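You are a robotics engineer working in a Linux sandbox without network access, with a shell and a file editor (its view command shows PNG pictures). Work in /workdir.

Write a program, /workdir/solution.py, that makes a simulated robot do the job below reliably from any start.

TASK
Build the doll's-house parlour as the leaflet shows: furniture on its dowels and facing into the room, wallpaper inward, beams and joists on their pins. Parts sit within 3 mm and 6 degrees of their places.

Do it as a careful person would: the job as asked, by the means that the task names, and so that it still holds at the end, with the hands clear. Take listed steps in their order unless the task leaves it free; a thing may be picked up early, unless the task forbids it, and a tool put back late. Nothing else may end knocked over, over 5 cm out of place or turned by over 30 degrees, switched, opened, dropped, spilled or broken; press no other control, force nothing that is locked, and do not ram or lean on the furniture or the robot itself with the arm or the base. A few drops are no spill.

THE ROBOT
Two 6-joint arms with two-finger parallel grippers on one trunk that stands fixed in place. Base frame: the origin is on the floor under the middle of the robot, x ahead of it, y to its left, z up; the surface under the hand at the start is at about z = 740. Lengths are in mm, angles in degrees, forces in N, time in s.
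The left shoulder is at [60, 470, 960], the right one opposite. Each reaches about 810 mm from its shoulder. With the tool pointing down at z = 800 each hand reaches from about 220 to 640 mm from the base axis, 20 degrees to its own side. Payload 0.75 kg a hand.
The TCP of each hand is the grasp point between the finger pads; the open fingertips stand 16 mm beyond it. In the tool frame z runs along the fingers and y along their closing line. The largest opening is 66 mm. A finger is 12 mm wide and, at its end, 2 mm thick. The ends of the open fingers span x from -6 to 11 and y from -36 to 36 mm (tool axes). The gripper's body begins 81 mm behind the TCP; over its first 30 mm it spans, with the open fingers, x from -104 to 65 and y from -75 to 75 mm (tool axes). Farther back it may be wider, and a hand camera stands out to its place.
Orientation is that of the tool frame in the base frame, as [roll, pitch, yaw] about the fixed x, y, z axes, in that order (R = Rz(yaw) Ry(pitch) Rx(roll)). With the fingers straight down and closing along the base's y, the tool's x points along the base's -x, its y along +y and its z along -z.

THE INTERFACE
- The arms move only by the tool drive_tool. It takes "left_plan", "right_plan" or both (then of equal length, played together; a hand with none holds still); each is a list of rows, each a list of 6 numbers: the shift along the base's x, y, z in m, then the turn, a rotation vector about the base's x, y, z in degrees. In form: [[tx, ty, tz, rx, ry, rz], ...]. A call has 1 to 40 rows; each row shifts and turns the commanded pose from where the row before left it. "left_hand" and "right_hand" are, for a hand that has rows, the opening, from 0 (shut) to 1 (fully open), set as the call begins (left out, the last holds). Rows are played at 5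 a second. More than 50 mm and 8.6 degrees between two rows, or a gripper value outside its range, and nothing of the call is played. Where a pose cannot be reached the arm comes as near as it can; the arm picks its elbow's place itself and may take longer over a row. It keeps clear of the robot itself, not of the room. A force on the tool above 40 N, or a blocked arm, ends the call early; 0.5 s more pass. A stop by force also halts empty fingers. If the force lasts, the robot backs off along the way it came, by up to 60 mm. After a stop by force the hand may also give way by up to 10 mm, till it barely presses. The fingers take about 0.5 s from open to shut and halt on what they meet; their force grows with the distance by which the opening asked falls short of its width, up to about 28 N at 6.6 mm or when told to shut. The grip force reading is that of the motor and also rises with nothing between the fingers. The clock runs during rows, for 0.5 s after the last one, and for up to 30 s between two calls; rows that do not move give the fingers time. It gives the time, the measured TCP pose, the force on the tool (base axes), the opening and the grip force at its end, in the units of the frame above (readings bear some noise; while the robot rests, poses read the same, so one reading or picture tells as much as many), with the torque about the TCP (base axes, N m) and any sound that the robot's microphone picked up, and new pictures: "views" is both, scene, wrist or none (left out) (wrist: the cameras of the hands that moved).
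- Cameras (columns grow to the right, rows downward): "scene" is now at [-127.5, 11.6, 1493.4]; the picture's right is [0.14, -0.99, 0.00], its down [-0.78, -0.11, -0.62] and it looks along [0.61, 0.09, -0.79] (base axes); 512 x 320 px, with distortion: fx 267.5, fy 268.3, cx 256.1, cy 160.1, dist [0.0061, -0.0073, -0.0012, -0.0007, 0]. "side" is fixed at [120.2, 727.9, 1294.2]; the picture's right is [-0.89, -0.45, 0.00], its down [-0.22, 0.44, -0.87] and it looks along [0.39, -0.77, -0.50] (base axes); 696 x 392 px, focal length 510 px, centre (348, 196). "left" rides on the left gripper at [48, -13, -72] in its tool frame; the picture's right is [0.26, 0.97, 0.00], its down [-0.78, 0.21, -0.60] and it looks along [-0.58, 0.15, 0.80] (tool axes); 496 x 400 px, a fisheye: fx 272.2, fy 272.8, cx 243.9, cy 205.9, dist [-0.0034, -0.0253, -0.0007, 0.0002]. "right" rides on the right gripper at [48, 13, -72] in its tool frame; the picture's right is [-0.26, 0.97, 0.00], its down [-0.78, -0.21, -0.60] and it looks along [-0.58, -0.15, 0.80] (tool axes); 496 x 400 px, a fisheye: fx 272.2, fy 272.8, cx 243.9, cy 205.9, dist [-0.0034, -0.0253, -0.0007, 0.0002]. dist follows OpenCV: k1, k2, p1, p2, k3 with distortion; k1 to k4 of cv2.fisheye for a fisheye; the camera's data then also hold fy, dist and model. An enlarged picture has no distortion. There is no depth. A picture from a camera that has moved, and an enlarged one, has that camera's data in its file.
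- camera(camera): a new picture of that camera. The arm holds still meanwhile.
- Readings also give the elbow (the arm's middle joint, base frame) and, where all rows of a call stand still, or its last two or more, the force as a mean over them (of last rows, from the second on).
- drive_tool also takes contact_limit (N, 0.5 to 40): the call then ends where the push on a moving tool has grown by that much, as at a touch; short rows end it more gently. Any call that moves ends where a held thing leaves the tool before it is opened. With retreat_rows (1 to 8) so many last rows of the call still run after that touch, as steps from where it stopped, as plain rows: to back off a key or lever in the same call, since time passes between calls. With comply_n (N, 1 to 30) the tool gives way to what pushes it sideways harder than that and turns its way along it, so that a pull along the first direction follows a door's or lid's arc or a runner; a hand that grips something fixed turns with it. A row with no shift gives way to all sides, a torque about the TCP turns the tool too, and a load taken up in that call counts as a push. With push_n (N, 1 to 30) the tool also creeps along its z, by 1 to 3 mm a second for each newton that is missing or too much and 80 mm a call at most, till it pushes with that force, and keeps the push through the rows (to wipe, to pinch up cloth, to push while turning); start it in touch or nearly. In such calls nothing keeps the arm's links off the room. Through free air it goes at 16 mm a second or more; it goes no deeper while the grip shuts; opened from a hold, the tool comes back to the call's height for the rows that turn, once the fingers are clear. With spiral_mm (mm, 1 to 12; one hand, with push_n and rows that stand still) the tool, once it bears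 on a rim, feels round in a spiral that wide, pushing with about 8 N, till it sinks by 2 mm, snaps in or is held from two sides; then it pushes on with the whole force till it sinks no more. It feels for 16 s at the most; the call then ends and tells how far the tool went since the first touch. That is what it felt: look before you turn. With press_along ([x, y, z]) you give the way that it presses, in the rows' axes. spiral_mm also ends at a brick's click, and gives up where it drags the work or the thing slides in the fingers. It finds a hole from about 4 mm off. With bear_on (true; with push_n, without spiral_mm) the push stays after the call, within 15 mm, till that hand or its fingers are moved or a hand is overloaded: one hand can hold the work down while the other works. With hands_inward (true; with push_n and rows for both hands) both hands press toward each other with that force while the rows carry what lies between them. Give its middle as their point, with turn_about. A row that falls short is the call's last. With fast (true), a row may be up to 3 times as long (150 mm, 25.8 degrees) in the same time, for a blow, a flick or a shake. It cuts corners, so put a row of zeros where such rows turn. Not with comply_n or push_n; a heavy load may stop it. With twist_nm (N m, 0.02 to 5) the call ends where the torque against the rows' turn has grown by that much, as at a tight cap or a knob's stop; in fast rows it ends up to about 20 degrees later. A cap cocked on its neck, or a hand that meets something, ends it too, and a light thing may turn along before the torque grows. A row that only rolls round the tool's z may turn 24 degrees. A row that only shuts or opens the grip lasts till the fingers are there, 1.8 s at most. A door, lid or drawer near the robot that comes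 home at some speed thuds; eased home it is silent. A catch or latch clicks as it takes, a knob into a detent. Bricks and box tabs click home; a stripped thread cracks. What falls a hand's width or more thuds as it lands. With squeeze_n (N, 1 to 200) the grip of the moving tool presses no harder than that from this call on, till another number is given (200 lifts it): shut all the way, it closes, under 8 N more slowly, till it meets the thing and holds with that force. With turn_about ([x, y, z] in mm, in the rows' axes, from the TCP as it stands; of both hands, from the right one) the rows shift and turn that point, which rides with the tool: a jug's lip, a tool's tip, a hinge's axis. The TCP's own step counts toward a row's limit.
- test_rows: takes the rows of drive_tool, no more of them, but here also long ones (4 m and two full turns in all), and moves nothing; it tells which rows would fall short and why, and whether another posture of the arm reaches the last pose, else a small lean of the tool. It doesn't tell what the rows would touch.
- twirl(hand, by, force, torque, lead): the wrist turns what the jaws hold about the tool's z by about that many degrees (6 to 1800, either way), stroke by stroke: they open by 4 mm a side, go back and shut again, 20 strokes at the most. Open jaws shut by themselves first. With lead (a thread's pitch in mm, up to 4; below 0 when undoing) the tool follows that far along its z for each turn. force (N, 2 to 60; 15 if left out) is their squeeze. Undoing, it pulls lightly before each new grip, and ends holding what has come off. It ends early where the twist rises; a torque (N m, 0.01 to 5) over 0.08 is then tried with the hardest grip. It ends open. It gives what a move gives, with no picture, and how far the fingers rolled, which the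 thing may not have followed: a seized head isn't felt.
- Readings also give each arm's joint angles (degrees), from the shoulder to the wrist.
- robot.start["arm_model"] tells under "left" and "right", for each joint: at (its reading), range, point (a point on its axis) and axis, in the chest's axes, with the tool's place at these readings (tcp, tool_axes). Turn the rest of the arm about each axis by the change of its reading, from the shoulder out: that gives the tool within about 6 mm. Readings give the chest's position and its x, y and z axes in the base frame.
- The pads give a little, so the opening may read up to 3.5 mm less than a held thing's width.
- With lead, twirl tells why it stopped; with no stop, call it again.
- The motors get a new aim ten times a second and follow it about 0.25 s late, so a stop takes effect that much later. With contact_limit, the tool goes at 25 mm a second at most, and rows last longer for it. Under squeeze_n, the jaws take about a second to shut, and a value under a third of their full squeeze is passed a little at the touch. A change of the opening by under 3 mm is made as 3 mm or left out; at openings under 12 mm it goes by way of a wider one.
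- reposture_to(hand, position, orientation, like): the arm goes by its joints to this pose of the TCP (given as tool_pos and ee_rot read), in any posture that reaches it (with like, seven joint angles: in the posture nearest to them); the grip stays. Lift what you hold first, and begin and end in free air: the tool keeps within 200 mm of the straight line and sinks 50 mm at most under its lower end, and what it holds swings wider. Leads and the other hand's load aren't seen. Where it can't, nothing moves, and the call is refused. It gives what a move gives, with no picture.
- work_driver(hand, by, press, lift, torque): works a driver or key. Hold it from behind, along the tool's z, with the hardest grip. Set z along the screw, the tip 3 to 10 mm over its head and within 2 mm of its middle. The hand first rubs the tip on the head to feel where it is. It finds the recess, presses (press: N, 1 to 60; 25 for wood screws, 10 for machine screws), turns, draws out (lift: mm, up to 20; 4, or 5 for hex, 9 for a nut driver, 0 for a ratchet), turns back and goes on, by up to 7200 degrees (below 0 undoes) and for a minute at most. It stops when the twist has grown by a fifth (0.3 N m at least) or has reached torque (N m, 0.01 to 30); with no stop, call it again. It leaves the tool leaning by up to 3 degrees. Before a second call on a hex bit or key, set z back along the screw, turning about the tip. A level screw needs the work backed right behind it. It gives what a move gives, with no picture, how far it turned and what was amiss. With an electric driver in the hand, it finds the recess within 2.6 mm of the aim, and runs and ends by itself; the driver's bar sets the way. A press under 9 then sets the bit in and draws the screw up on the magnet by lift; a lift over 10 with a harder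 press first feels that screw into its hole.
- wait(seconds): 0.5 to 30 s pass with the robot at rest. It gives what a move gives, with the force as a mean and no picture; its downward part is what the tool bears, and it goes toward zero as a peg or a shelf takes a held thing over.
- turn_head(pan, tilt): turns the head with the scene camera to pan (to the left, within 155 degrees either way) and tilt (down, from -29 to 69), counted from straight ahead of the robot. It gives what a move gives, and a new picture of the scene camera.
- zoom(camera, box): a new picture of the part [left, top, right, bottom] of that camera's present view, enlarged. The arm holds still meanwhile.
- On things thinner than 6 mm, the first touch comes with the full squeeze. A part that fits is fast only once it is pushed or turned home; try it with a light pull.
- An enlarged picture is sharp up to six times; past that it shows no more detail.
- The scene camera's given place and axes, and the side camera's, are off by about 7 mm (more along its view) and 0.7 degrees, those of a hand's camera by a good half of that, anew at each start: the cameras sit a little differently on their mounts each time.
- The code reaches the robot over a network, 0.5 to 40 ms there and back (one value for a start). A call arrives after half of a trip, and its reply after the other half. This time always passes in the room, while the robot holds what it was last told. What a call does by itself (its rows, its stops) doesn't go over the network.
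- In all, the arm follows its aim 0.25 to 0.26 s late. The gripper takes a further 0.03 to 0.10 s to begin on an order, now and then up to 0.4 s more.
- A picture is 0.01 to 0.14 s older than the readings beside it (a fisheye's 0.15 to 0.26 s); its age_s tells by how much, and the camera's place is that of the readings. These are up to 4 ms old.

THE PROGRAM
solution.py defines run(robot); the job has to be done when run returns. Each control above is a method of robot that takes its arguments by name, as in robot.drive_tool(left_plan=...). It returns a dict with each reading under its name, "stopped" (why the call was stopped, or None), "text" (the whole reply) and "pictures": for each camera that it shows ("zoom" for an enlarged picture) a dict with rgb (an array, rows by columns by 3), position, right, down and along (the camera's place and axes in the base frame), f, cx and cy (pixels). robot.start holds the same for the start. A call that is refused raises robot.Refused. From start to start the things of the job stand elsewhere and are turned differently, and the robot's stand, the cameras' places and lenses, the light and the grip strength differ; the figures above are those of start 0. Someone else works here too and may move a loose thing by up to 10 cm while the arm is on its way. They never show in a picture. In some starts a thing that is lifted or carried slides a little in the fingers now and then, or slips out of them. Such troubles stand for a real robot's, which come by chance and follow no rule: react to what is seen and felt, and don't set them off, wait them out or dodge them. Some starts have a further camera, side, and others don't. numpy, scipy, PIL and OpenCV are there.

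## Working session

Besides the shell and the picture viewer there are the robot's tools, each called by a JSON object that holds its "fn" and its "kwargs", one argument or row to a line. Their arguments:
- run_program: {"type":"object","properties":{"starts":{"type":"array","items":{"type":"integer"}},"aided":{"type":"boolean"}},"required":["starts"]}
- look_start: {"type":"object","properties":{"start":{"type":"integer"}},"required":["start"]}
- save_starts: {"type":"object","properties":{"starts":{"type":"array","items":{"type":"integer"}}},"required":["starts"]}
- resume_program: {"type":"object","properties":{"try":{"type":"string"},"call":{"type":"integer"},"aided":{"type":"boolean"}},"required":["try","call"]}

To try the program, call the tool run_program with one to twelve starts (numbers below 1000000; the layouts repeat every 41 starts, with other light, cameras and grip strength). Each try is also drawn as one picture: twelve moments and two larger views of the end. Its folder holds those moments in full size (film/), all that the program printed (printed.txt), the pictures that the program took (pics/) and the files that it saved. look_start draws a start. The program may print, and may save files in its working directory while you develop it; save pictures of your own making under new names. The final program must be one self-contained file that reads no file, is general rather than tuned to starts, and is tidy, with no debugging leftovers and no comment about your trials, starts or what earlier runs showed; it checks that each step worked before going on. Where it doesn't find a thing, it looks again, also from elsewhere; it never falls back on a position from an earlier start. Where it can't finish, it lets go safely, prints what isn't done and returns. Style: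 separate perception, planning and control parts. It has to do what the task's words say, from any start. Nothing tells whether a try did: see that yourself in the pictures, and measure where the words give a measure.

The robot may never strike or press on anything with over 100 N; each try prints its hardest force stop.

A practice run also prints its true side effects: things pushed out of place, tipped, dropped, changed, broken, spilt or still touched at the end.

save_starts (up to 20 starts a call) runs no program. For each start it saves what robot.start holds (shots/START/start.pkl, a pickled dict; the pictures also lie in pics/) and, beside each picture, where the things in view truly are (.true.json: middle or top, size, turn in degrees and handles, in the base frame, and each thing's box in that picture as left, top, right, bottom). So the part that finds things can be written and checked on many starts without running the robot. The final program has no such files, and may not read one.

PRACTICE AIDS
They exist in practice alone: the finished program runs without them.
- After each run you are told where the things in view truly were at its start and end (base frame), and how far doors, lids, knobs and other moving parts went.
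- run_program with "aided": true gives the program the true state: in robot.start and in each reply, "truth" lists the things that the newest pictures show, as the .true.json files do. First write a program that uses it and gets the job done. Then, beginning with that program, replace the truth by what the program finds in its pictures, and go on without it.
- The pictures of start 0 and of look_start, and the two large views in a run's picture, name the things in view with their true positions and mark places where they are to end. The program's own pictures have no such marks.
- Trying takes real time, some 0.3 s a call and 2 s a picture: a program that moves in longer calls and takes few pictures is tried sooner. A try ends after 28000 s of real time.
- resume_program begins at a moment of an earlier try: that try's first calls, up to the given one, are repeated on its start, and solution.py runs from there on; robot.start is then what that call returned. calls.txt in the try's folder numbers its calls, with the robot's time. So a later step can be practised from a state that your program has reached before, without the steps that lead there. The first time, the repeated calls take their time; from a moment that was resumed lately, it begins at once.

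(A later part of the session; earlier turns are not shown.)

```bash
cd /workdir; cat src/22_reckon.py src/23_world.py src/24_kit.py src/26_eyes.py src/30_paths.py
```

```text
class Reckoning:
    """Where the kit and the hands truly are, given what the motors read.

    A Kalman filter learns the kit's place and each arm's errors (of its joints' zeros, gears
    and sag, and of its links) from what the hand cameras see. It also follows a remainder that
    holds only near the present posture.
    """

    ARM = np.r_[[1.6] * 6, [0.5] * 12, [0.3] * 6, [0.06] * 3, [0.12] * 3, [1.0] * 8, [0.5] * 3]
    FLEETING = np.r_[24:30, 38:41]

    def __init__(self, kit):
        self.first_kit, self.last = kit, {}
        self.covariance = np.diag(np.r_[12, 12, 12, 0.8, self.ARM, self.ARM] ** 2)
        self.state = np.zeros(len(self.covariance))

    @property
    def kit(self):
        return pose(self.first_kit[:3, 3] + self.state[:3], turn(self.state[3] * Z) @ self.first_kit[:3, :3])

    def _slots(self, side):
        return 4 + np.arange(len(self.ARM)) + (side < 0) * len(self.ARM)

    @staticmethod
    def _features(side, q):
        links, angle = link_poses(side, q), np.radians(q - (30, 35, 75, 0, 60, 0))
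        sag = gravity_levers(side, q) @ (1.0, 0.55, 0.4)
        bend = np.hstack([np.diag(f) for f in (np.ones(6), np.sin(angle), np.cos(angle) - 1, sag, np.ones(6))])
        return bend, np.c_[np.eye(3), links[1, :3, 2], links[2, :3, 2], links[5, :3, :3], np.eye(3)]

    def errors(self, side, q):
        """What has to be added to the joint angles, and then to the tool's position."""
        bend, shift = self._features(side, q)
        state = self.state[self._slots(side)]
        return bend @ state[:30], shift @ state[30:]

    def tool(self, side, q):
        """The tool's pose in the kit frame at these readings."""
        bend, shift = self.errors(side, q)
        return inverse(self.kit) @ shifted(forward(side, q + bend), shift)

    def readings(self, side, tool):
        """The readings at which the tool has this pose in the kit frame."""
        goal = self.kit @ tool
        q = backward(side, goal)
        for _ in range(3):
            bend, shift = self.errors(side, q)
            q = backward(side, shifted(goal, -shift)) - bend
        return q

    def arrive(self, side, q):
        kept = np.exp(-np.linalg.norm(q - self.last.get(side, q)) / 40)
        self.last[side], slots = q, self._slots(side)[self.FLEETING]
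        self.state[slots] *= kept
        self.covariance[slots] *= kept
        self.covariance[:, slots] *= kept
        self.covariance[slots, slots] += (1 - kept ** 2) * self.ARM[self.FLEETING] ** 2

    def _sensitivity(self, side, q, pivot):
        bend, shift = self._features(side, q)
        kit, H = self.kit, np.zeros((6, len(self.state)))
        H[:3, :3], H[:, 3] = -np.eye(3), -np.r_[np.radians(np.cross(Z, apply(kit, pivot) - kit[:3, 3])), Z]
        H[:, self._slots(side)] = np.c_[joint_motions(side, q + self.errors(side, q)[0], apply(kit, pivot)) @ bend,
                                        np.vstack([shift, 0 * shift])]
        return np.kron(np.eye(2), kit[:3, :3].T) @ H

    def doubt(self, side, q, pivot):
        """Covariance of the hand's pose, as a motion about pivot."""
        H = self._sensitivity(side, q, pivot)
        return H @ self.covariance @ H.T + spread_of(0.25, 0.07)

    def learn(self, side, q, pivot, twist, information):
        """Take in that the hand was seen to lie off by twist."""
        prior = self.doubt(side, q, pivot)
        gain = self.covariance @ self._sensitivity(side, q, pivot).T @ np.linalg.inv(prior)
        self.state += gain @ twist
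        self.covariance -= gain @ (prior - np.linalg.inv(np.linalg.inv(prior) + information)) @ gain.T


class Part(Body):
    """A loose part: where it is, how surely, and which hand holds it."""

    def __init__(self, kind, at, doubt):
        super().__init__(kind, SHAPES[kind], at)
        self.doubt, self.holder, self.grip, self.place = doubt, None, None, None


class World:
    """What is known of the bench and the arms, in the kit frame."""

    def __init__(self, kit, hands):
        self.reckoning, self.hands, self.parts = Reckoning(kit), hands, []

    def tool(self, hand):
        return self.reckoning.tool(hand.side, hand.q)

    def links(self, hand):
        bend, shift = self.reckoning.errors(hand.side, hand.q)
        return inverse(self.reckoning.kit) @ pose(shift) @ link_poses(hand.side, hand.q + bend)

    def other(self, hand):
        return next(h for h in self.hands if h is not hand)

    def load(self, hand):
        return next((part for part in self.parts if part.holder is hand), None)

    def refresh(self, _reply=None):
        for hand in self.hands:
            self.reckoning.arrive(hand.side, hand.q)
        for part in self.parts:
            if part.holder:
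                part.pose = self.tool(part.holder) @ part.grip

    def attach(self, part, hand):
        part.holder, part.grip = hand, inverse(self.tool(hand)) @ part.pose

    def finger_masks(self, hand, tool=None):
        tool = self.tool(hand) if tool is None else tool
        return [Body("finger", FINGER_MASKS[s], tool @ pose((0, s * hand.opening / 2, 0))) for s in (-1, 1)]

    def arm_masks(self, hand):
        links = self.links(hand)
        return (self.finger_masks(hand) + [Body("palm", PALM_MASKS[hand.side], links[5])]
                + [Body("link", shape, links[k]) for k, shape in LINK_MASKS.items()])


def find_kit(view):
    """The kit's pose in the frame of view.pose, from a picture of the whole bench; None if it isn't there."""
    cell = 6.0
    xs, ys = np.meshgrid(np.arange(-100, 1200, cell), np.arange(-900, 900, cell), indexing="ij")
    pixels = view.project(np.dstack([xs, ys, np.full_like(xs, 755)]))
    hues = np.ascontiguousarray(tone(view.sample(pixels))[..., 1:], np.float32)
    us, vs = np.meshgrid(np.arange(-432, 433, cell), np.arange(-432, 433, cell), indexing="ij")
    eye = np.array([0, 0, 5000.0])
    plan = Hits(FIXTURES, eye, unit(np.dstack([us, vs, 0 * us]).reshape(-1, 3) - eye))
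    pattern = np.nan_to_num(tone(plan.colour)[:, 1:]).reshape(us.shape + (2,)).astype(np.float32)
    region = ((us > MAT_X[0] - 30) & (us < MAT_X[1] + 30) & (np.abs(vs) < MAT_Y[1] + 30)).astype(np.float32)
    pattern = (pattern - pattern[region > 0].mean(0)) * region[..., None]
    best, middle = (0, None), (len(us) - 1) / 2
    for yaw in range(-90, 91, 5):
        turned = cv2.warpAffine(pattern, cv2.getRotationMatrix2D((middle, middle), yaw, 1), us.shape)
        _, score, _, (column, row) = cv2.minMaxLoc(cv2.matchTemplate(hues, turned, cv2.TM_CCORR))
        if score > best[0]:
            best = score, upright(xs[row, 0] + middle * cell, ys[0, column] + middle * cell, 750, yaw)
    if best[1] is None:
        return None
    read = view.pose
    view.pose = inverse(best[1]) @ read

    def move(M):
        view.pose = inverse(M) @ view.pose

    fit = align(lambda: [Outline(view, FIXTURES)], move, np.zeros(3), spread_of(9, (0.7, 0.7, 2)), rounds=6)
    if fit is None or fit.share < 0.4:
        return None
    level = turn(yaw_of(read @ inverse(view.pose)) * Z)
    return pose(read[:3, 3] - level @ view.pose[:3, 3], level)


class Eyes:
    """Takes pictures, and corrects the world by them."""

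    def __init__(self, link, world, head_view):
        self.link, self.world, self.head_view = link, world, head_view
        self.head_view.doubt = repivot(spread_of((1, 1, 2), 0.15), np.zeros(3), head_view.pose[:3, 3])
        self.mounts, self.lenses = {}, {}

    def calibrate(self, hand, replies):
        """Find how a hand's camera sits on it, from pictures of its fingers at several openings."""
        views = [View(reply["pictures"][hand.name]) for reply in replies]
        given = inverse(hand.read_tool) @ views[-1].read_pose
        fingers = [[Body("finger", FINGERS[s], pose((0, s * reply[hand.name + "_opening"] / 2, 0))) for s in (-1, 1)]
                   for reply in replies]
        for view in views:
            view.pose = given

        def move(M):
            for view in views:
                view.pose = inverse(M) @ view.pose

        fit = align(lambda: [Outline(v, f, (), 3) for v, f in zip(views, fingers)], move, given[:3, 3], spread_of(4, 0.4), 6)
        good = fit is not None and fit.share > 0.4
        self.mounts[hand], self.lenses[hand] = views[0].pose if good else given, views[0]
        return good

    def _settle(self, view, doubt, others, carried=()):
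        """Correct a view's pose by the fixtures in it. Returns the Fit, or None if they don't show."""
        before, view.doubt = view.pose, doubt
        fit = locate_camera(view, FIXTURES, others, doubt, carried)
        if fit is None or fit.count < 20 or fit.share < 0.3:
            view.pose = before
            return None
        view.doubt = np.linalg.inv(np.linalg.inv(doubt) + fit.information / 4)
        return fit

    def from_hand(self, hand, reply=None):
        """A view from a hand's camera; this also corrects the reckoning of that arm."""
        world = self.world
        view = View((reply or self.link.call("camera", camera=hand.name))["pictures"][hand.name])
        view.pose = before = world.tool(hand) @ self.mounts[hand]
        load, pivot = world.load(hand), before[:3, 3]
        carried = world.finger_masks(hand) + ([Body(load.name, load.shape, load.pose)] if load else [])
        others = [p for p in world.parts if p is not load] + world.arm_masks(world.other(hand))
        fit = self._settle(view, world.reckoning.doubt(hand.side, hand.q, pivot), others, carried)
        if fit:
            world.reckoning.learn(hand.side, hand.q, pivot, gap(before, view.pose), fit.information / 8)
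            world.refresh()
        view.masks = world.finger_masks(hand) + world.arm_masks(world.other(hand))
        return view

    def from_head(self, points, border=12):
        """An enlarged view from the head, of the region round some points."""
        head, world = self.head_view, self.world
        pixels = head.project(points)
        half = max((np.ptp(pixels, axis=0) / 2 + border) / head.size).clip(0.5 / 5.5, 0.5) * head.size
        middle = np.clip((pixels.min(0) + pixels.max(0)) / 2, half, head.size - half)
        reply = self.link.call("zoom", camera="scene", box=np.rint(np.r_[middle - half, middle + half]).astype(int).tolist())
        view = View(reply["pictures"]["zoom"])
        view.pose = head.pose @ inverse(head.read_pose) @ view.read_pose
        view.masks = [mask for hand in world.hands for mask in world.arm_masks(hand)]
        self._settle(view, head.doubt, world.parts + view.masks)
        return view

    def _outline(self, view, part):
        return Outline(view, [part], FIXTURES + [p for p in self.world.parts if p is not part] + view.masks, 3.0, 500)

    def measure(self, part, views, doubt=None):
        """Correct a part's pose by some views. Returns the Fit, or None if they don't show the part there."""
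        before, pivot = part.pose, part.middle

        def move(M):
            part.pose = M @ part.pose

        fit = align(lambda: [self._outline(view, part) for view in views], move, pivot,
                    part.doubt if doubt is None else doubt, slack_of=lambda view: view.slack(pivot))
        if fit is None or fit.count < 12 or fit.share < 0.35:
            part.pose = before
            return None
        if part.holder:
            self.world.attach(part, part.holder)
        return fit

    def _information(self, view, part):
        """What a view would tell of a part's pose, as an inverse covariance about its middle."""
        outline = self._outline(view, part)
        J = outline.jacobian(part.middle)
        gram = (J.T * outline.trust * np.clip(np.nan_to_num(np.abs(outline.step).max(1), nan=0.2) / 0.5, 0, 1) ** 2) @ J / 2
        return np.linalg.inv(np.eye(6) + gram @ view.slack(part.middle)) @ gram

    def best_vantage(self, hand, vantages, part, views):
        """Of some (cost, tool pose), the pose from which a hand's camera adds most to the views of a part's foot."""
        world, low, high = self.world, part.shape.low, part.shape.high
        known = np.linalg.inv(spread_of(2, 2)) + sum(self._information(view, part) for view in views)
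        feet = apply(part.pose, [(low[0], 0, low[2]), (high[0], 0, low[2])])

        def blur(vantage):
            cost, tool = vantage
            view, fingers = copy.copy(self.lenses[hand]), world.finger_masks(hand, tool)
            view.pose, view.masks = tool @ self.mounts[hand], fingers + world.arm_masks(world.other(hand))
            J = Outline(view, FIXTURES, world.parts + view.masks, 16, 150).jacobian(view.pose[:3, 3])
            view.doubt = np.linalg.inv(np.linalg.inv(spread_of(1, 0.25)) + J.T @ J / 3)
            doubt = np.linalg.inv(known + self._information(view, part))
            return sum(np.sqrt(np.diag(repivot(doubt, part.middle, foot))[:3] @ (1, 1, 0.4)) for foot in feet) + 0.03 * cost

        return min(vantages, key=blur)[1]


# ======================================================================================
# Planning: clearance and paths
# ======================================================================================

def blocks_of(shape):
    """Corners of boxes round the solids of a shape, leaving out what is only paint."""
    spans = [np.c_[s.points.min(0), s.points.max(0)] for s in shape.solids]
    return np.array([brick(*span) for span in spans if np.ptp(span, axis=1).min() > 0.6], float)


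BLOCKS = {id(shape): blocks_of(shape) for shape in list(SHAPES.values()) + [f.shape for f in FIXTURES]}
SURROUNDINGS = [(np.array([brick((0, 60), both(300), (0, 330))], float), pose((155, 0, BENCH_TOP), turn(24 * Y))),
                (np.array([brick((60, 340), (440, 660), (BENCH_TOP, 50)),
                           brick((140, 340), (-640, -460), (BENCH_TOP, 35))], float), np.eye(4))]


class Obstacles:
    """Boxes to keep clear of, from a list of (corners of pieces, pose)."""

    def __init__(self, groups):
        low = np.vstack([corners.min(1) for corners, _ in groups])
        high = np.vstack([corners.max(1) for corners, _ in groups])
        poses = np.array([T for corners, T in groups for _ in corners])
        self.half, self.axes = (high - low) / 2, poses[:, :3, :3]
        self.centre = np.einsum("kij,kj->ki", self.axes, (low + high) / 2) + poses[:, :3, 3]
        self.extent = np.einsum("kij,kj->ki", np.abs(self.axes), self.half)

    def clearance(self, pieces, poses, cap):
        """For each pose, the least gap (at most cap) between the pieces and the boxes."""
        corners = np.einsum("nij,mcj->nmci", poses[:, :3, :3], pieces, optimize=True) + poses[:, None, None, :3, 3]
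        low, high = corners.min(2), corners.max(2)
        near = np.flatnonzero(((self.centre + self.extent > low.min((0, 1)) - cap)
                               & (self.centre - self.extent < high.max((0, 1)) + cap)).all(1))
        apart = np.maximum(np.abs((low + high)[:, :, None] / 2 - self.centre[near])
                           - (high - low)[:, :, None] / 2 - self.extent[near], 0)
        n, m, k = np.nonzero((apart ** 2).sum(-1) < cap ** 2)
        least, k = np.full(len(poses), float(cap)), near[k]
        if len(n):
            c = ((corners[n, m] - self.centre[k, None]) @ self.axes[k]).astype(np.float32)
            edges = c[:, [2, 1, 4, 5, 6, 7]] - c[:, [0, 0, 0, 1, 2, 3]]
            faces = np.cross(edges[:, [0, 0, 0, 1, 1]], edges[:, [1, 2, 5, 2, 5]])
            own = np.eye(3, dtype=np.float32)
            axes = np.concatenate([faces, np.broadcast_to(own, (len(c), 3, 3)),
                                   np.cross(edges[:, :, None], own).reshape(-1, 18, 3)], 1)
            length = np.linalg.norm(axes, axis=2)
            shadow = c @ axes.transpose(0, 2, 1)
            gaps = np.maximum(shadow.min(1), -shadow.max(1)) - (np.abs(axes) @ self.half[k, :, None])[..., 0]
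            np.minimum.at(least, n, np.where(length > 1e-3, gaps / (length + 1e-9), -np.inf).max(1))
        return least


class Space:
    """The room that one arm has, with what it carries. Its joint angles are the true ones."""

    def __init__(self, side, kit, bend, obstacles, opening, load=None):
        self.side, self.kit, self.bend, self.obstacles = side, kit, bend, obstacles
        self.pieces = hand_pieces(side, opening)
        if load is not None:
            self.pieces = np.vstack([self.pieces, load])

    def joints(self, tools):
        return backward(self.side, self.kit @ tools)

    def tools(self, q):
        return inverse(self.kit) @ forward(self.side, q)

    def reaches(self, q, margin=0.0):
        return within_limits(q - self.bend, margin) & (q[..., 2] > JOINT_LOW[2] - 2 + margin)

    def clearance(self, q, cap=40):
        links = inverse(self.kit) @ link_poses(self.side, np.atleast_2d(q))
        return np.minimum(self.obstacles.clearance(self.pieces, links[:, 5], cap),
                          self.obstacles.clearance(FOREARM, links[:, 2], cap))

    def strides(self, q):
        """How far the hand's quickest corner goes between postures."""
        tools = forward(self.side, q)
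        corners = np.einsum("nij,cj->nci", tools[:, :3, :3], self.pieces[:, [0, 3, 5, 6]].reshape(-1, 3))
        return np.linalg.norm(np.diff(corners + tools[:, None, :3, 3], axis=0), axis=2).max(1)

    def line(self, a, b, step=10):
        """Postures from a to b, straight in the joints."""
        length = self.strides(np.linspace(a, b, 5)).sum()
        return np.linspace(a, b, int(length / step) + 2)

    def straight(self, a, b, step=5):
        """Postures that take the tool straight from pose a to pose b."""
        count = int(np.linalg.norm(gap(a, b) * (1, 1, 1, 2, 2, 2)) / step) + 2
        return self.joints(np.array([blend(a, b, share) for share in np.linspace(0, 1, count)]))

    def _ways_out(self, q):
        """Short ways from a posture into freer air: up, back along the fingers, or some of each."""
        tool, ways = self.tools(q), [q[None]]
        inward = unit((apply(inverse(self.kit), SHOULDER * (1, self.side, 1)) - tool[:3, 3]) * (1, 1, 0))
        for rise, back in ((50, 0), (110, 0), (170, 0), (40, 50), (110, 60), (0, 60)):
            for pull in (0, 15, 40, 80):
                way = self.straight(tool, shifted(tool, rise * Z - back * tool[:3, 2] + pull * inward), 12)
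                if self.reaches(way[2:]).all() and np.abs(np.diff(way, axis=0)).max() < 15:
                    ways.append(way)
                    break
        return ways

    def route(self, start, goal, margin=12):
        """A clear way between two postures and its clearances, or None."""
        ends = np.minimum(self.clearance(np.array([start, goal])), margin)

        def weigh(way, slack):
            clear, strides = self.clearance(way), self.strides(way) if len(way) > 1 else np.zeros(0)
            run = np.r_[0, np.cumsum(strides)]
            needed = np.minimum(np.minimum(slack[0] - 1.5 + 0.1 * run, slack[1] - 1.5 + 0.1 * run[::-1]), margin)
            return way, clear, (strides / pace_for(clear[1:])).sum() if (clear >= needed).all() else np.inf

        direct = weigh(self.line(start, goal), ends)
        if direct[2] < 1.3 * self.strides(direct[0]).sum() / pace_for(40) + 6:
            return direct[:2]
        outs, ins = ([w for w in (weigh(way, (end, 99)) for way in self._ways_out(q)) if w[2] < np.inf]
                     for q, end in zip((start, goal), ends))
        pairs = sorted(itertools.product(outs, ins), key=lambda p: p[0][2] + p[1][2] - 0.4 * (p[0][1][-1] + p[1][1][-1]))
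        options, random = [direct], np.random.default_rng(1)
        for attempt in range(60 if pairs else 0):
            a, b = pairs[attempt % min(len(pairs), 10)]
            stops = [a[0][-1], b[0][-1]]
            if attempt >= 6:
                via = np.mean(stops, 0) + (0, -18, 0, 0, 0, 0) + random.normal(size=6) * (8, 10, 10, 20, 15, 30)
                stops.insert(1, np.clip(via, JOINT_LOW + 8, JOINT_HIGH - 8))
            middle = weigh(np.vstack([self.line(p, q)[1:] for p, q in zip(stops, stops[1:])]),
                           (min(a[1][-1], margin), min(b[1][-1], margin)))
            options.append((np.vstack([a[0], middle[0], b[0][-2::-1]]), np.r_[a[1], middle[1], b[1][-2::-1]],
                            a[2] + middle[2] + b[2]))
            best = min(options, key=lambda option: option[2])
            if best[2] < np.inf and attempt >= 2:
                return best[:2]
        return direct[:2] if direct[2] < np.inf else None


def pace_for(clearance):
    """Millimetres a row at which the soft arm still keeps to its path closely enough."""
    return np.clip(1.3 * np.asarray(clearance, float), 6, 52)
```

```bash
cd /workdir; cat src/31_grasps.py src/33_plans.py
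```

```text
# ======================================================================================
# Planning: where the parts go, and how they can be held
# ======================================================================================

class Place:
    """Where a part of some kind belongs.

    Entry is how far above its seat it begins to engage, early how far above the seat it may
    be let go (being guided by then), and supports are the places of the parts that take it.
    """

    def __init__(self, kind, at, entry, early=0, supports=()):
        self.kind, self.pose, self.entry, self.early, self.supports = kind, at, entry, early, supports
        self.part = None


def leaflet_steps():
    """The places, grouped in the steps of the leaflet."""
    def on_dowels(kind, x, y, yaw):
        return Place(kind, upright(x, y, FLOOR_TOP, yaw), 6.5)

    def spanning(kind, a, b, z, yaw, entry, early):
        x, y = (a.pose[:2, 3] + b.pose[:2, 3]) / 2
        return Place(kind, upright(x, y, z, yaw), entry, early, (a, b))

    posts = back_left, back_right, front_left, front_right = [
        Place("post", upright(x, y, FLOOR_TOP, -90), 11) for x, y in SOCKETS]
    eaves = FLOOR_TOP + POST_HEIGHT
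    beams = [spanning("beam", back_left, back_right, eaves, -90, 11, 5),
             spanning("beam", front_left, front_right, eaves, -90, 11, 5)]
    return [[on_dowels("fireplace", 52, 0, -90), on_dowels("dresser", 52, 61, -90), on_dowels("clock", 53, -63, -90)],
            [on_dowels("table", -18, 32, -90), on_dowels("armchair", -14, -42, -125)],
            posts,
            [spanning("long wall", back_left, back_right, FLOOR_TOP, -90, POST_HEIGHT, 40)],
            [spanning("window wall", back_left, front_left, FLOOR_TOP, 0, POST_HEIGHT, 40),
             spanning("door wall", back_right, front_right, FLOOR_TOP, 180, POST_HEIGHT, 40)],
            beams,
            [Place("joist", upright(0, y, eaves + BEAM_HEIGHT, 0), 9.4, 3, beams) for y in (36, -36)]]


TURNS = {"table": 24, "post": 4, "beam": 2, "joist": 2}
SYMMETRIES = {kind: np.array([upright(0, 0, 0, 360 * k / TURNS.get(kind, 1)) for k in range(TURNS.get(kind, 1))])
              for kind in SHAPES}


def wall_pinches(half, clear):
    return [(1, both(half), both(2), (90, 107.6))] + [(1, (clear * s, half * s), both(2), (0, 107.6)) for s in (-1, 1)]


# For each kind: the closing axis, and the block between two faces that the pads can bear on.
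PINCHES = {
    "clock": [(k, both(9.9), both(6.8), (64.4, 84.9)) for k in (0, 1)]
             + [(k, both(7.4), (-5.2, 6.2), (22, 64.4)) for k in (0, 1)],
    "fireplace": [(0, both(26), (-4.9, 8.9), (8.2, 48.2))] + [(k, both(28), both(8.95), (48.2, 51.8)) for k in (0, 1)]
                 + [(1, (16 * s, 26 * s), (-4.9, 8.9), (8.2, 48.2)) for s in (-1, 1)],
    "dresser": [(0, both(23), (-1.8, 8.9), (36, 79)), (1, both(23), (-1.8, 8.9), (36, 76)),
                (1, both(23), (-4.85, 8.9), (76.2, 78.9))] + [(k, both(23), both(8.9), (0, 36)) for k in (0, 1)],
    "armchair": [(0, both(16.8), both(15), (0, 27)), (0, both(16.8), (9.7, 15.3), (20, 43)), (1, both(16), (9.2, 15.8), (28, 43))],
    "table": [(0, both(21), both(3), (26, 33)), (0, both(13.65), both(3), (0, 7.9)), (2, (8, 20), both(8), (26, 33))],
    "post": [(0, both(8.75), both(8.75), (0, POST_HEIGHT))],
    "long wall": wall_pinches(94.3, 64), "door wall": wall_pinches(59.2, 29), "window wall": wall_pinches(59.2, 29),
    "beam": [(k, (0, 108.8), both(9), (0, BEAM_HEIGHT)) for k in (1, 2)],
    "joist": [(k, (0, 74), both(6.5), (0, 8.7)) for k in (1, 2)]}

PAD = np.array([3.0, 0, 6.5])
PAD_POINTS = np.array([(x, 0, z) for x in np.linspace(-1, 8, 7) for z in np.linspace(-0.5, 13.5, 10)])


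class Grasps:
    """The ways to hold a kind of part: tool poses in its frame, their widths and a cost for weakness.

    Grasps of one family differ only by a symmetry of the part.
    """

    def __init__(self, kind):
        own = Obstacles([(BLOCKS[id(SHAPES[kind])], np.eye(4))])
        found = [self._on_block(own, axis, np.sort(spans, axis=1)) for axis, *spans in PINCHES[kind]]
        poses, width, cost = (np.concatenate(c) for c in zip(*found))
        copies = len(SYMMETRIES[kind])
        self.poses = (SYMMETRIES[kind][:, None] @ poses).reshape(-1, 4, 4)
        self.width, self.cost, self.families = np.tile(width, copies), np.tile(cost, copies), len(poses)

    @staticmethod
    def _on_block(own, axis, spans):
        closing, across = np.eye(3)[axis], np.eye(3)[axis - 1]
        steps = [[span.mean()] if k == axis else
                 np.linspace(*span + (3, -3), int(np.clip(np.ptp(span) / 7, 1, 8)) * 2 - 1) if np.ptp(span) > 13 else
                 span.mean() + np.array([-3.5, 0, 3.5]) for k, span in enumerate(spans)]
        turns = [np.c_[np.cross(y, z), y, z] for y in (closing, -closing)
                 for z in [turn(angle * closing) @ across for angle in range(0, 360, 10)]]
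        poses = np.array([pose(spot - R @ PAD, R) for spot in itertools.product(*steps) for R in turns])
        pads = PAD_POINTS @ poses[:, :3, :3].transpose(0, 2, 1) + poses[:, None, :3, 3]
        bears = ((pads > spans[:, 0] - 0.3) & (pads < spans[:, 1] + 0.3)).all(2)
        count = bears.sum(1) + 1e-9
        spread = np.linalg.norm(PAD_POINTS - (bears @ PAD_POINTS / count[:, None])[:, None], axis=2)
        strength = (spread * bears).sum(1) / count
        good = (count > 13) & (strength > 2.3)
        poses, cost, width = poses[good], (0.8 * (5 - strength) + 1.5 * (1 - count / len(PAD_POINTS)))[good], np.ptp(spans[axis])
        fingers = hand_pieces(1, width + 1)[:4]
        palm = np.vstack([hand_pieces(side, 0)[4:] for side in (-1, 1)])
        free = own.clearance(palm, poses, 10) > 8
        for nudge in ((1.5, 0, 1.5), (-1.5, 0, 0), (0, 0, -12)):
            free[free] = own.clearance(fingers, poses[free] @ pose(nudge), 1) > 0.2
        return poses[free], np.full(free.sum(), width), cost[free]


class GraspBook(dict):
    def __missing__(self, kind):
        self[kind] = Grasps(kind)
        return self[kind]


GRASPS = GraspBook()


# ======================================================================================
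# Planning: which hand holds a part how, and where the hands meet and look from
# ======================================================================================

PLAY, STAND_OFF, HOVER = 14.0, 34.0, 5.0


def strain(side, q, bend):
    """A cost for postures near the arm's limits, infinite beyond them."""
    room = np.minimum(q - bend - JOINT_LOW, JOINT_HIGH - q + bend)
    room[..., 2] = np.minimum(q[..., 2] - JOINT_LOW[2], room[..., 2] + 3)
    cost = (np.maximum(1 - room / (10, 9, 26, 20, 18, 20), 0) ** 2 * (4, 4, 5, 4, 4, 4)).sum(-1)
    return np.where((room > (2, 0.8, 1.5, 4, 3, 4)).all(-1), cost, np.inf)


def crowding(clearance, least=2.2):
    return np.where(clearance > least, 5 * np.maximum(1 - (clearance - least) / 8, 0) ** 2, np.inf)


def varied(poses, cost, count, apart=9.0):
    """Indices of cheap poses that differ from each other."""
    marks = np.c_[poses[:, :3, 3], 28 * poses[:, :3, 2], 10 * poses[:, :3, 0]]
    cost, chosen = cost.copy(), []
    while len(chosen) < count and np.isfinite(cost.min()):
        chosen.append(cost.argmin())
        distance = np.linalg.norm(marks - marks[chosen[-1]], axis=1)
        cost += np.where(distance < apart, np.inf, 0.5 * np.exp(-distance / 18))
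    return np.array(chosen, int)


class Hold:
    """One hand's grasp on a part: the tool's pose in the part's frame."""

    def __init__(self, hand, grasp, width):
        self.hand, self.grasp, self.width = hand, grasp, width

    @property
    def opening(self):
        return min(self.width + PLAY, FULL_OPENING)


class Planner:
    def __init__(self, world):
        self.world = world

    def obstacles(self, ignore=(), arm=None):
        """The fixtures, the parts but for some, and maybe an arm."""
        things = FIXTURES + [p for p in self.world.parts if p not in ignore]
        groups = [(BLOCKS[id(thing.shape)], thing.pose) for thing in things] + SURROUNDINGS
        if arm:
            links = self.world.links(arm)
            groups += [(hand_blocks(arm.side, arm.opening), links[5]), (FOREARM, links[2]), (UPPER_LINK, links[1])]
        return Obstacles(groups)

    def space(self, hand, obstacles=None, opening=None):
        """The room for a hand, by default as things stand now."""
        world, load = self.world, self.world.load(hand)
        bend, shift = world.reckoning.errors(hand.side, hand.q)
        carried = apply(load.grip, BLOCKS[id(load.shape)]) if load and obstacles is None else None
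        return Space(hand.side, shifted(world.reckoning.kit, -shift), bend,
                     obstacles or self.obstacles([load], world.other(hand)),
                     hand.opening if opening is None else opening, carried)

    def _rate(self, hand, obstacles, at, grasps, widths, stations):
        """Costs of grasps on a part at a pose. A station is (rise, way back, play of the fingers)."""
        space, cost = self.space(hand, obstacles), np.zeros(len(grasps))
        postures = [space.joints(pose(rise * Z) @ at @ grasps @ pose(-back * Z)) for rise, back, _ in stations]
        for q in postures:
            cost = np.maximum(cost, strain(hand.side, q, space.bend))
            cost[np.abs(q - postures[0]).max(1) > 70] = np.inf
        clear = np.full(len(grasps), 10.0)
        for width, (q, (_, _, play)) in itertools.product(np.unique(widths), zip(postures, stations)):
            chosen = np.flatnonzero((widths == width) & np.isfinite(cost) & (clear > 2))
            if len(chosen):
                space.pieces = hand_pieces(hand.side, min(width + play, FULL_OPENING))
                clear[chosen] = np.minimum(clear[chosen], space.clearance(q[chosen], 10))
        return cost + crowding(clear)

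    def picking(self, hand, part):
        """The cost of each grasp for picking a part up where it is."""
        grasps = GRASPS[part.name]
        stations = [(0, 0, PLAY), (0, 14, PLAY), (0, STAND_OFF, PLAY), (14, 0, 0), (28, 4, 0)]
        cost = self._rate(hand, self.obstacles([part]), part.pose, grasps.poses, grasps.width, stations)
        return cost + 0.6 * grasps.cost + 0.012 * np.linalg.norm(grasps.poses[:, :3, 3] - part.shape.middle, axis=1)

    def setting(self, hand, part, place, grasps, widths):
        """For grasps on a part: the cost of setting it in its place, and how early it has to be let go."""
        obstacles, top = self.obstacles([part]), place.entry + HOVER + 3
        cost, rises = np.full(len(grasps), np.inf), np.zeros(len(grasps))
        for early in np.unique(place.early * np.array([0, 0.35, 0.65, 1])):
            open_ = np.flatnonzero(~np.isfinite(cost))
            stations = [(early, 0, 7), (early + 1, 14, 7), (early + 3, 28, 7), ((early + top) / 2, 0, 0), (top, 0, 0)]
            rate = self._rate(hand, obstacles, place.pose, grasps[open_], widths[open_], stations)
            cost[open_], rises[open_] = rate + (early > 0) * (2 + 2 * early / max(place.early, 1)), early
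        pads = (grasps @ np.r_[PAD, 1])[:, :3]
        lever = np.linalg.norm(np.cross(pads * (1, 1, 0), Z) * grasps[:, :3, 1], axis=1)
        return cost + 0.035 * lever + 0.008 * np.linalg.norm(pads - part.shape.middle, axis=1), rises

    def _finishing(self, hand, part, place):
        """The cost of each listed grasp for the last stage, with the part turned whichever way suits."""
        grasps = GRASPS[part.name]
        cost = self.setting(hand, part, place, grasps.poses, grasps.width)[0].reshape(-1, grasps.families)
        return np.tile(cost.min(0), len(cost)) + grasps.cost

    def finish(self, part, place):
        """How the hand that holds a part can set it: (cost, its pose there, how early it is let go)."""
        turns = SYMMETRIES[part.name]
        cost, early = self.setting(part.holder, part, place, turns @ inverse(part.grip), np.full(len(turns), part.holder.opening))
        return cost.min(), place.pose @ turns[cost.argmin()], early[cost.argmin()]

    def _fitting(self, giver, taker, grasps, widths):
        """The cost, for lack of room between the hands, of each grasp by which the taker may take over."""
        blocks = hand_blocks(giver.hand.side, giver.opening - 4)
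        obstacles = Obstacles([(blocks, giver.grasp), (blocks, giver.grasp @ pose(-25 * Z))])
        clear = np.full(len(grasps), 14.0)
        for width, back in itertools.product(np.unique(widths), (0, 20)):
            chosen = np.flatnonzero((widths == width) & (clear > 4))
            if len(chosen):
                pieces = hand_pieces(taker.side, min(width + PLAY, FULL_OPENING))
                clear[chosen] = np.minimum(clear[chosen], obstacles.clearance(pieces, grasps[chosen] @ pose(-back * Z), 14))
        return crowding(clear, 5) + 1.5 * np.maximum(grasps[:, :3, 2] @ giver.grasp[:3, 2] - 0.1, 0)

    def chains(self, part, place):
        """Sequences of holds that take a part to its place, cheapest first, as (cost, holds)."""
        grasps, hands = GRASPS[part.name], self.world.hands

        def holds(hand, cost, count):
            return [(cost[k], Hold(hand, grasps.poses[k], grasps.width[k])) for k in varied(grasps.poses, cost, count)]

        ends = {hand: self._finishing(hand, part, place) for hand in hands}
        if part.holder:
            found, firsts = [], [(0, Hold(part.holder, inverse(part.grip), part.holder.opening + 0.7))]
        else:
            picks = {hand: self.picking(hand, part) for hand in hands}
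            found = [(cost, [hold]) for hand in hands for cost, hold in holds(hand, picks[hand] + ends[hand], 3)]
            firsts = [entry for hand in hands for entry in holds(hand, picks[hand] + 0.4 * grasps.cost, 14)]
        lasts = {hand: varied(grasps.poses, ends[hand], 400 if part.holder else 90, 4 if part.holder else 7) for hand in hands}

        def extend(cost, chain, chosen, rest, count):
            taker = self.world.other(chain[-1].hand)
            total = np.full(len(grasps.poses), np.inf)
            total[chosen] = cost + 3.5 + rest[chosen] + self._fitting(chain[-1], taker, grasps.poses[chosen], grasps.width[chosen])
            return [(c, chain + [hold]) for c, hold in holds(taker, total, count)]

        def close(cost, chain):
            taker = self.world.other(chain[-1].hand)
            return extend(cost, chain, lasts[taker], ends[taker], 3)

        found += [entry for cost, hold in firsts for entry in close(cost, [hold])]
        if min([cost for cost, _ in found], default=np.inf) > 11:
            between = varied(grasps.poses, grasps.cost, 250)
            for cost, hold in sorted(firsts, key=lambda entry: entry[0])[:8]:
                if len(lasts[hold.hand]):
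                    found += [entry for link in extend(cost, [hold], between, grasps.cost, 30 if part.holder else 8)
                              for entry in close(*link)]
        return sorted(found, key=lambda entry: entry[0])

    def meeting(self, part, giver, taker):
        """A pose of the part, low over the mat, at which one hold can pass to the other; or None."""
        turns = Rotation.random(1500, random_state=0).as_matrix()
        spots = np.array(list(itertools.product((-150, -90), (-90, 0, 90), (110, 170, 240))))
        poses = np.tile(np.eye(4), (len(turns) * len(spots), 1, 1))
        poses[:, :3, :3] = np.repeat(turns, len(spots), 0)
        middle = (giver.grasp[:3, 3] + taker.grasp[:3, 3]) / 2
        poses[:, :3, 3] = np.tile(spots, (len(turns), 1)) - poses[:, :3, :3] @ middle
        obstacles = self.obstacles([part])
        cost, postures = np.tile(spots[:, 2] / 70, len(turns)) + 0.7 * (1 - poses[:, 2, 2]), []
        for hold, back in itertools.product((giver, taker), (0, STAND_OFF + 15)):
            space = self.space(hold.hand, obstacles, hold.opening)
            q = space.joints(poses @ hold.grasp @ pose(-back * Z))
            cost += strain(hold.hand.side, q, space.bend) + ((q[:, 3] / 150) ** 2 + (q[:, 5] / 190) ** 2 + ((q[:, 4] - 60) / 70) ** 2) / 2
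            postures.append((space, q))
        best = np.argsort(cost)[:400]
        best = best[np.isfinite(cost[best])]
        if not len(best):
            return None
        clear = obstacles.clearance(BLOCKS[id(part.shape)], poses[best], 30)
        for space, q in postures:
            clear = np.minimum(clear, space.clearance(q[best], 30))
        cost = cost[best] + crowding(clear / 3, 6)
        return poses[best[cost.argmin()]] if np.isfinite(cost.min()) else None

    def plan(self, part, place):
        """The cheapest workable (cost, holds, meeting poses) for a part, or None."""
        for cost, chain in self.chains(part, place)[:12]:
            meetings = [self.meeting(part, a, b) for a, b in zip(chain, chain[1:])]
            if all(at is not None for at in meetings):
                return cost, chain, meetings
        return None

    def vantages(self, hand, focus, keep_clear):
        """Some (cost, tool pose) from which a hand's camera looks at a point, clear of the other hand's poses."""
        camera, gaze = np.array([48, -13 * hand.side, -72]), turn((-7 * hand.side, -15, 0))
        poses = []
        for heading, dip, roll in itertools.product(range(0, 360, 20), (18, 32, 46, 62), (0, -50, 50, -100, 100)):
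            R = turn(heading * Z) @ turn((dip - 90) * Y) @ np.diag([-1.0, 1, -1]) @ turn(roll * Z)
            poses += [pose(focus - distance * R[:, 2] - R @ gaze.T @ camera, R @ gaze.T) for distance in (155, 200, 260)]
        poses, other = np.array(poses), self.world.other(hand)
        space = self.space(hand)
        q = space.joints(poses)
        cost = strain(hand.side, q, space.bend) + np.linalg.norm(q - hand.q, axis=1) / 150
        cost[q[:, 2] < 25] = np.inf
        chosen = np.flatnonzero(np.isfinite(cost))
        if len(chosen):
            blocks = hand_blocks(other.side, other.opening + PLAY)
            ahead = Obstacles([(blocks, tool) for tool in keep_clear]).clearance(space.pieces, poses[chosen], 40)
            cost[chosen] += crowding(np.minimum(space.clearance(q[chosen]), ahead - 8) / 3, 6)
        return [(cost[k], poses[k]) for k in varied(poses, cost, 22, 40)]
```

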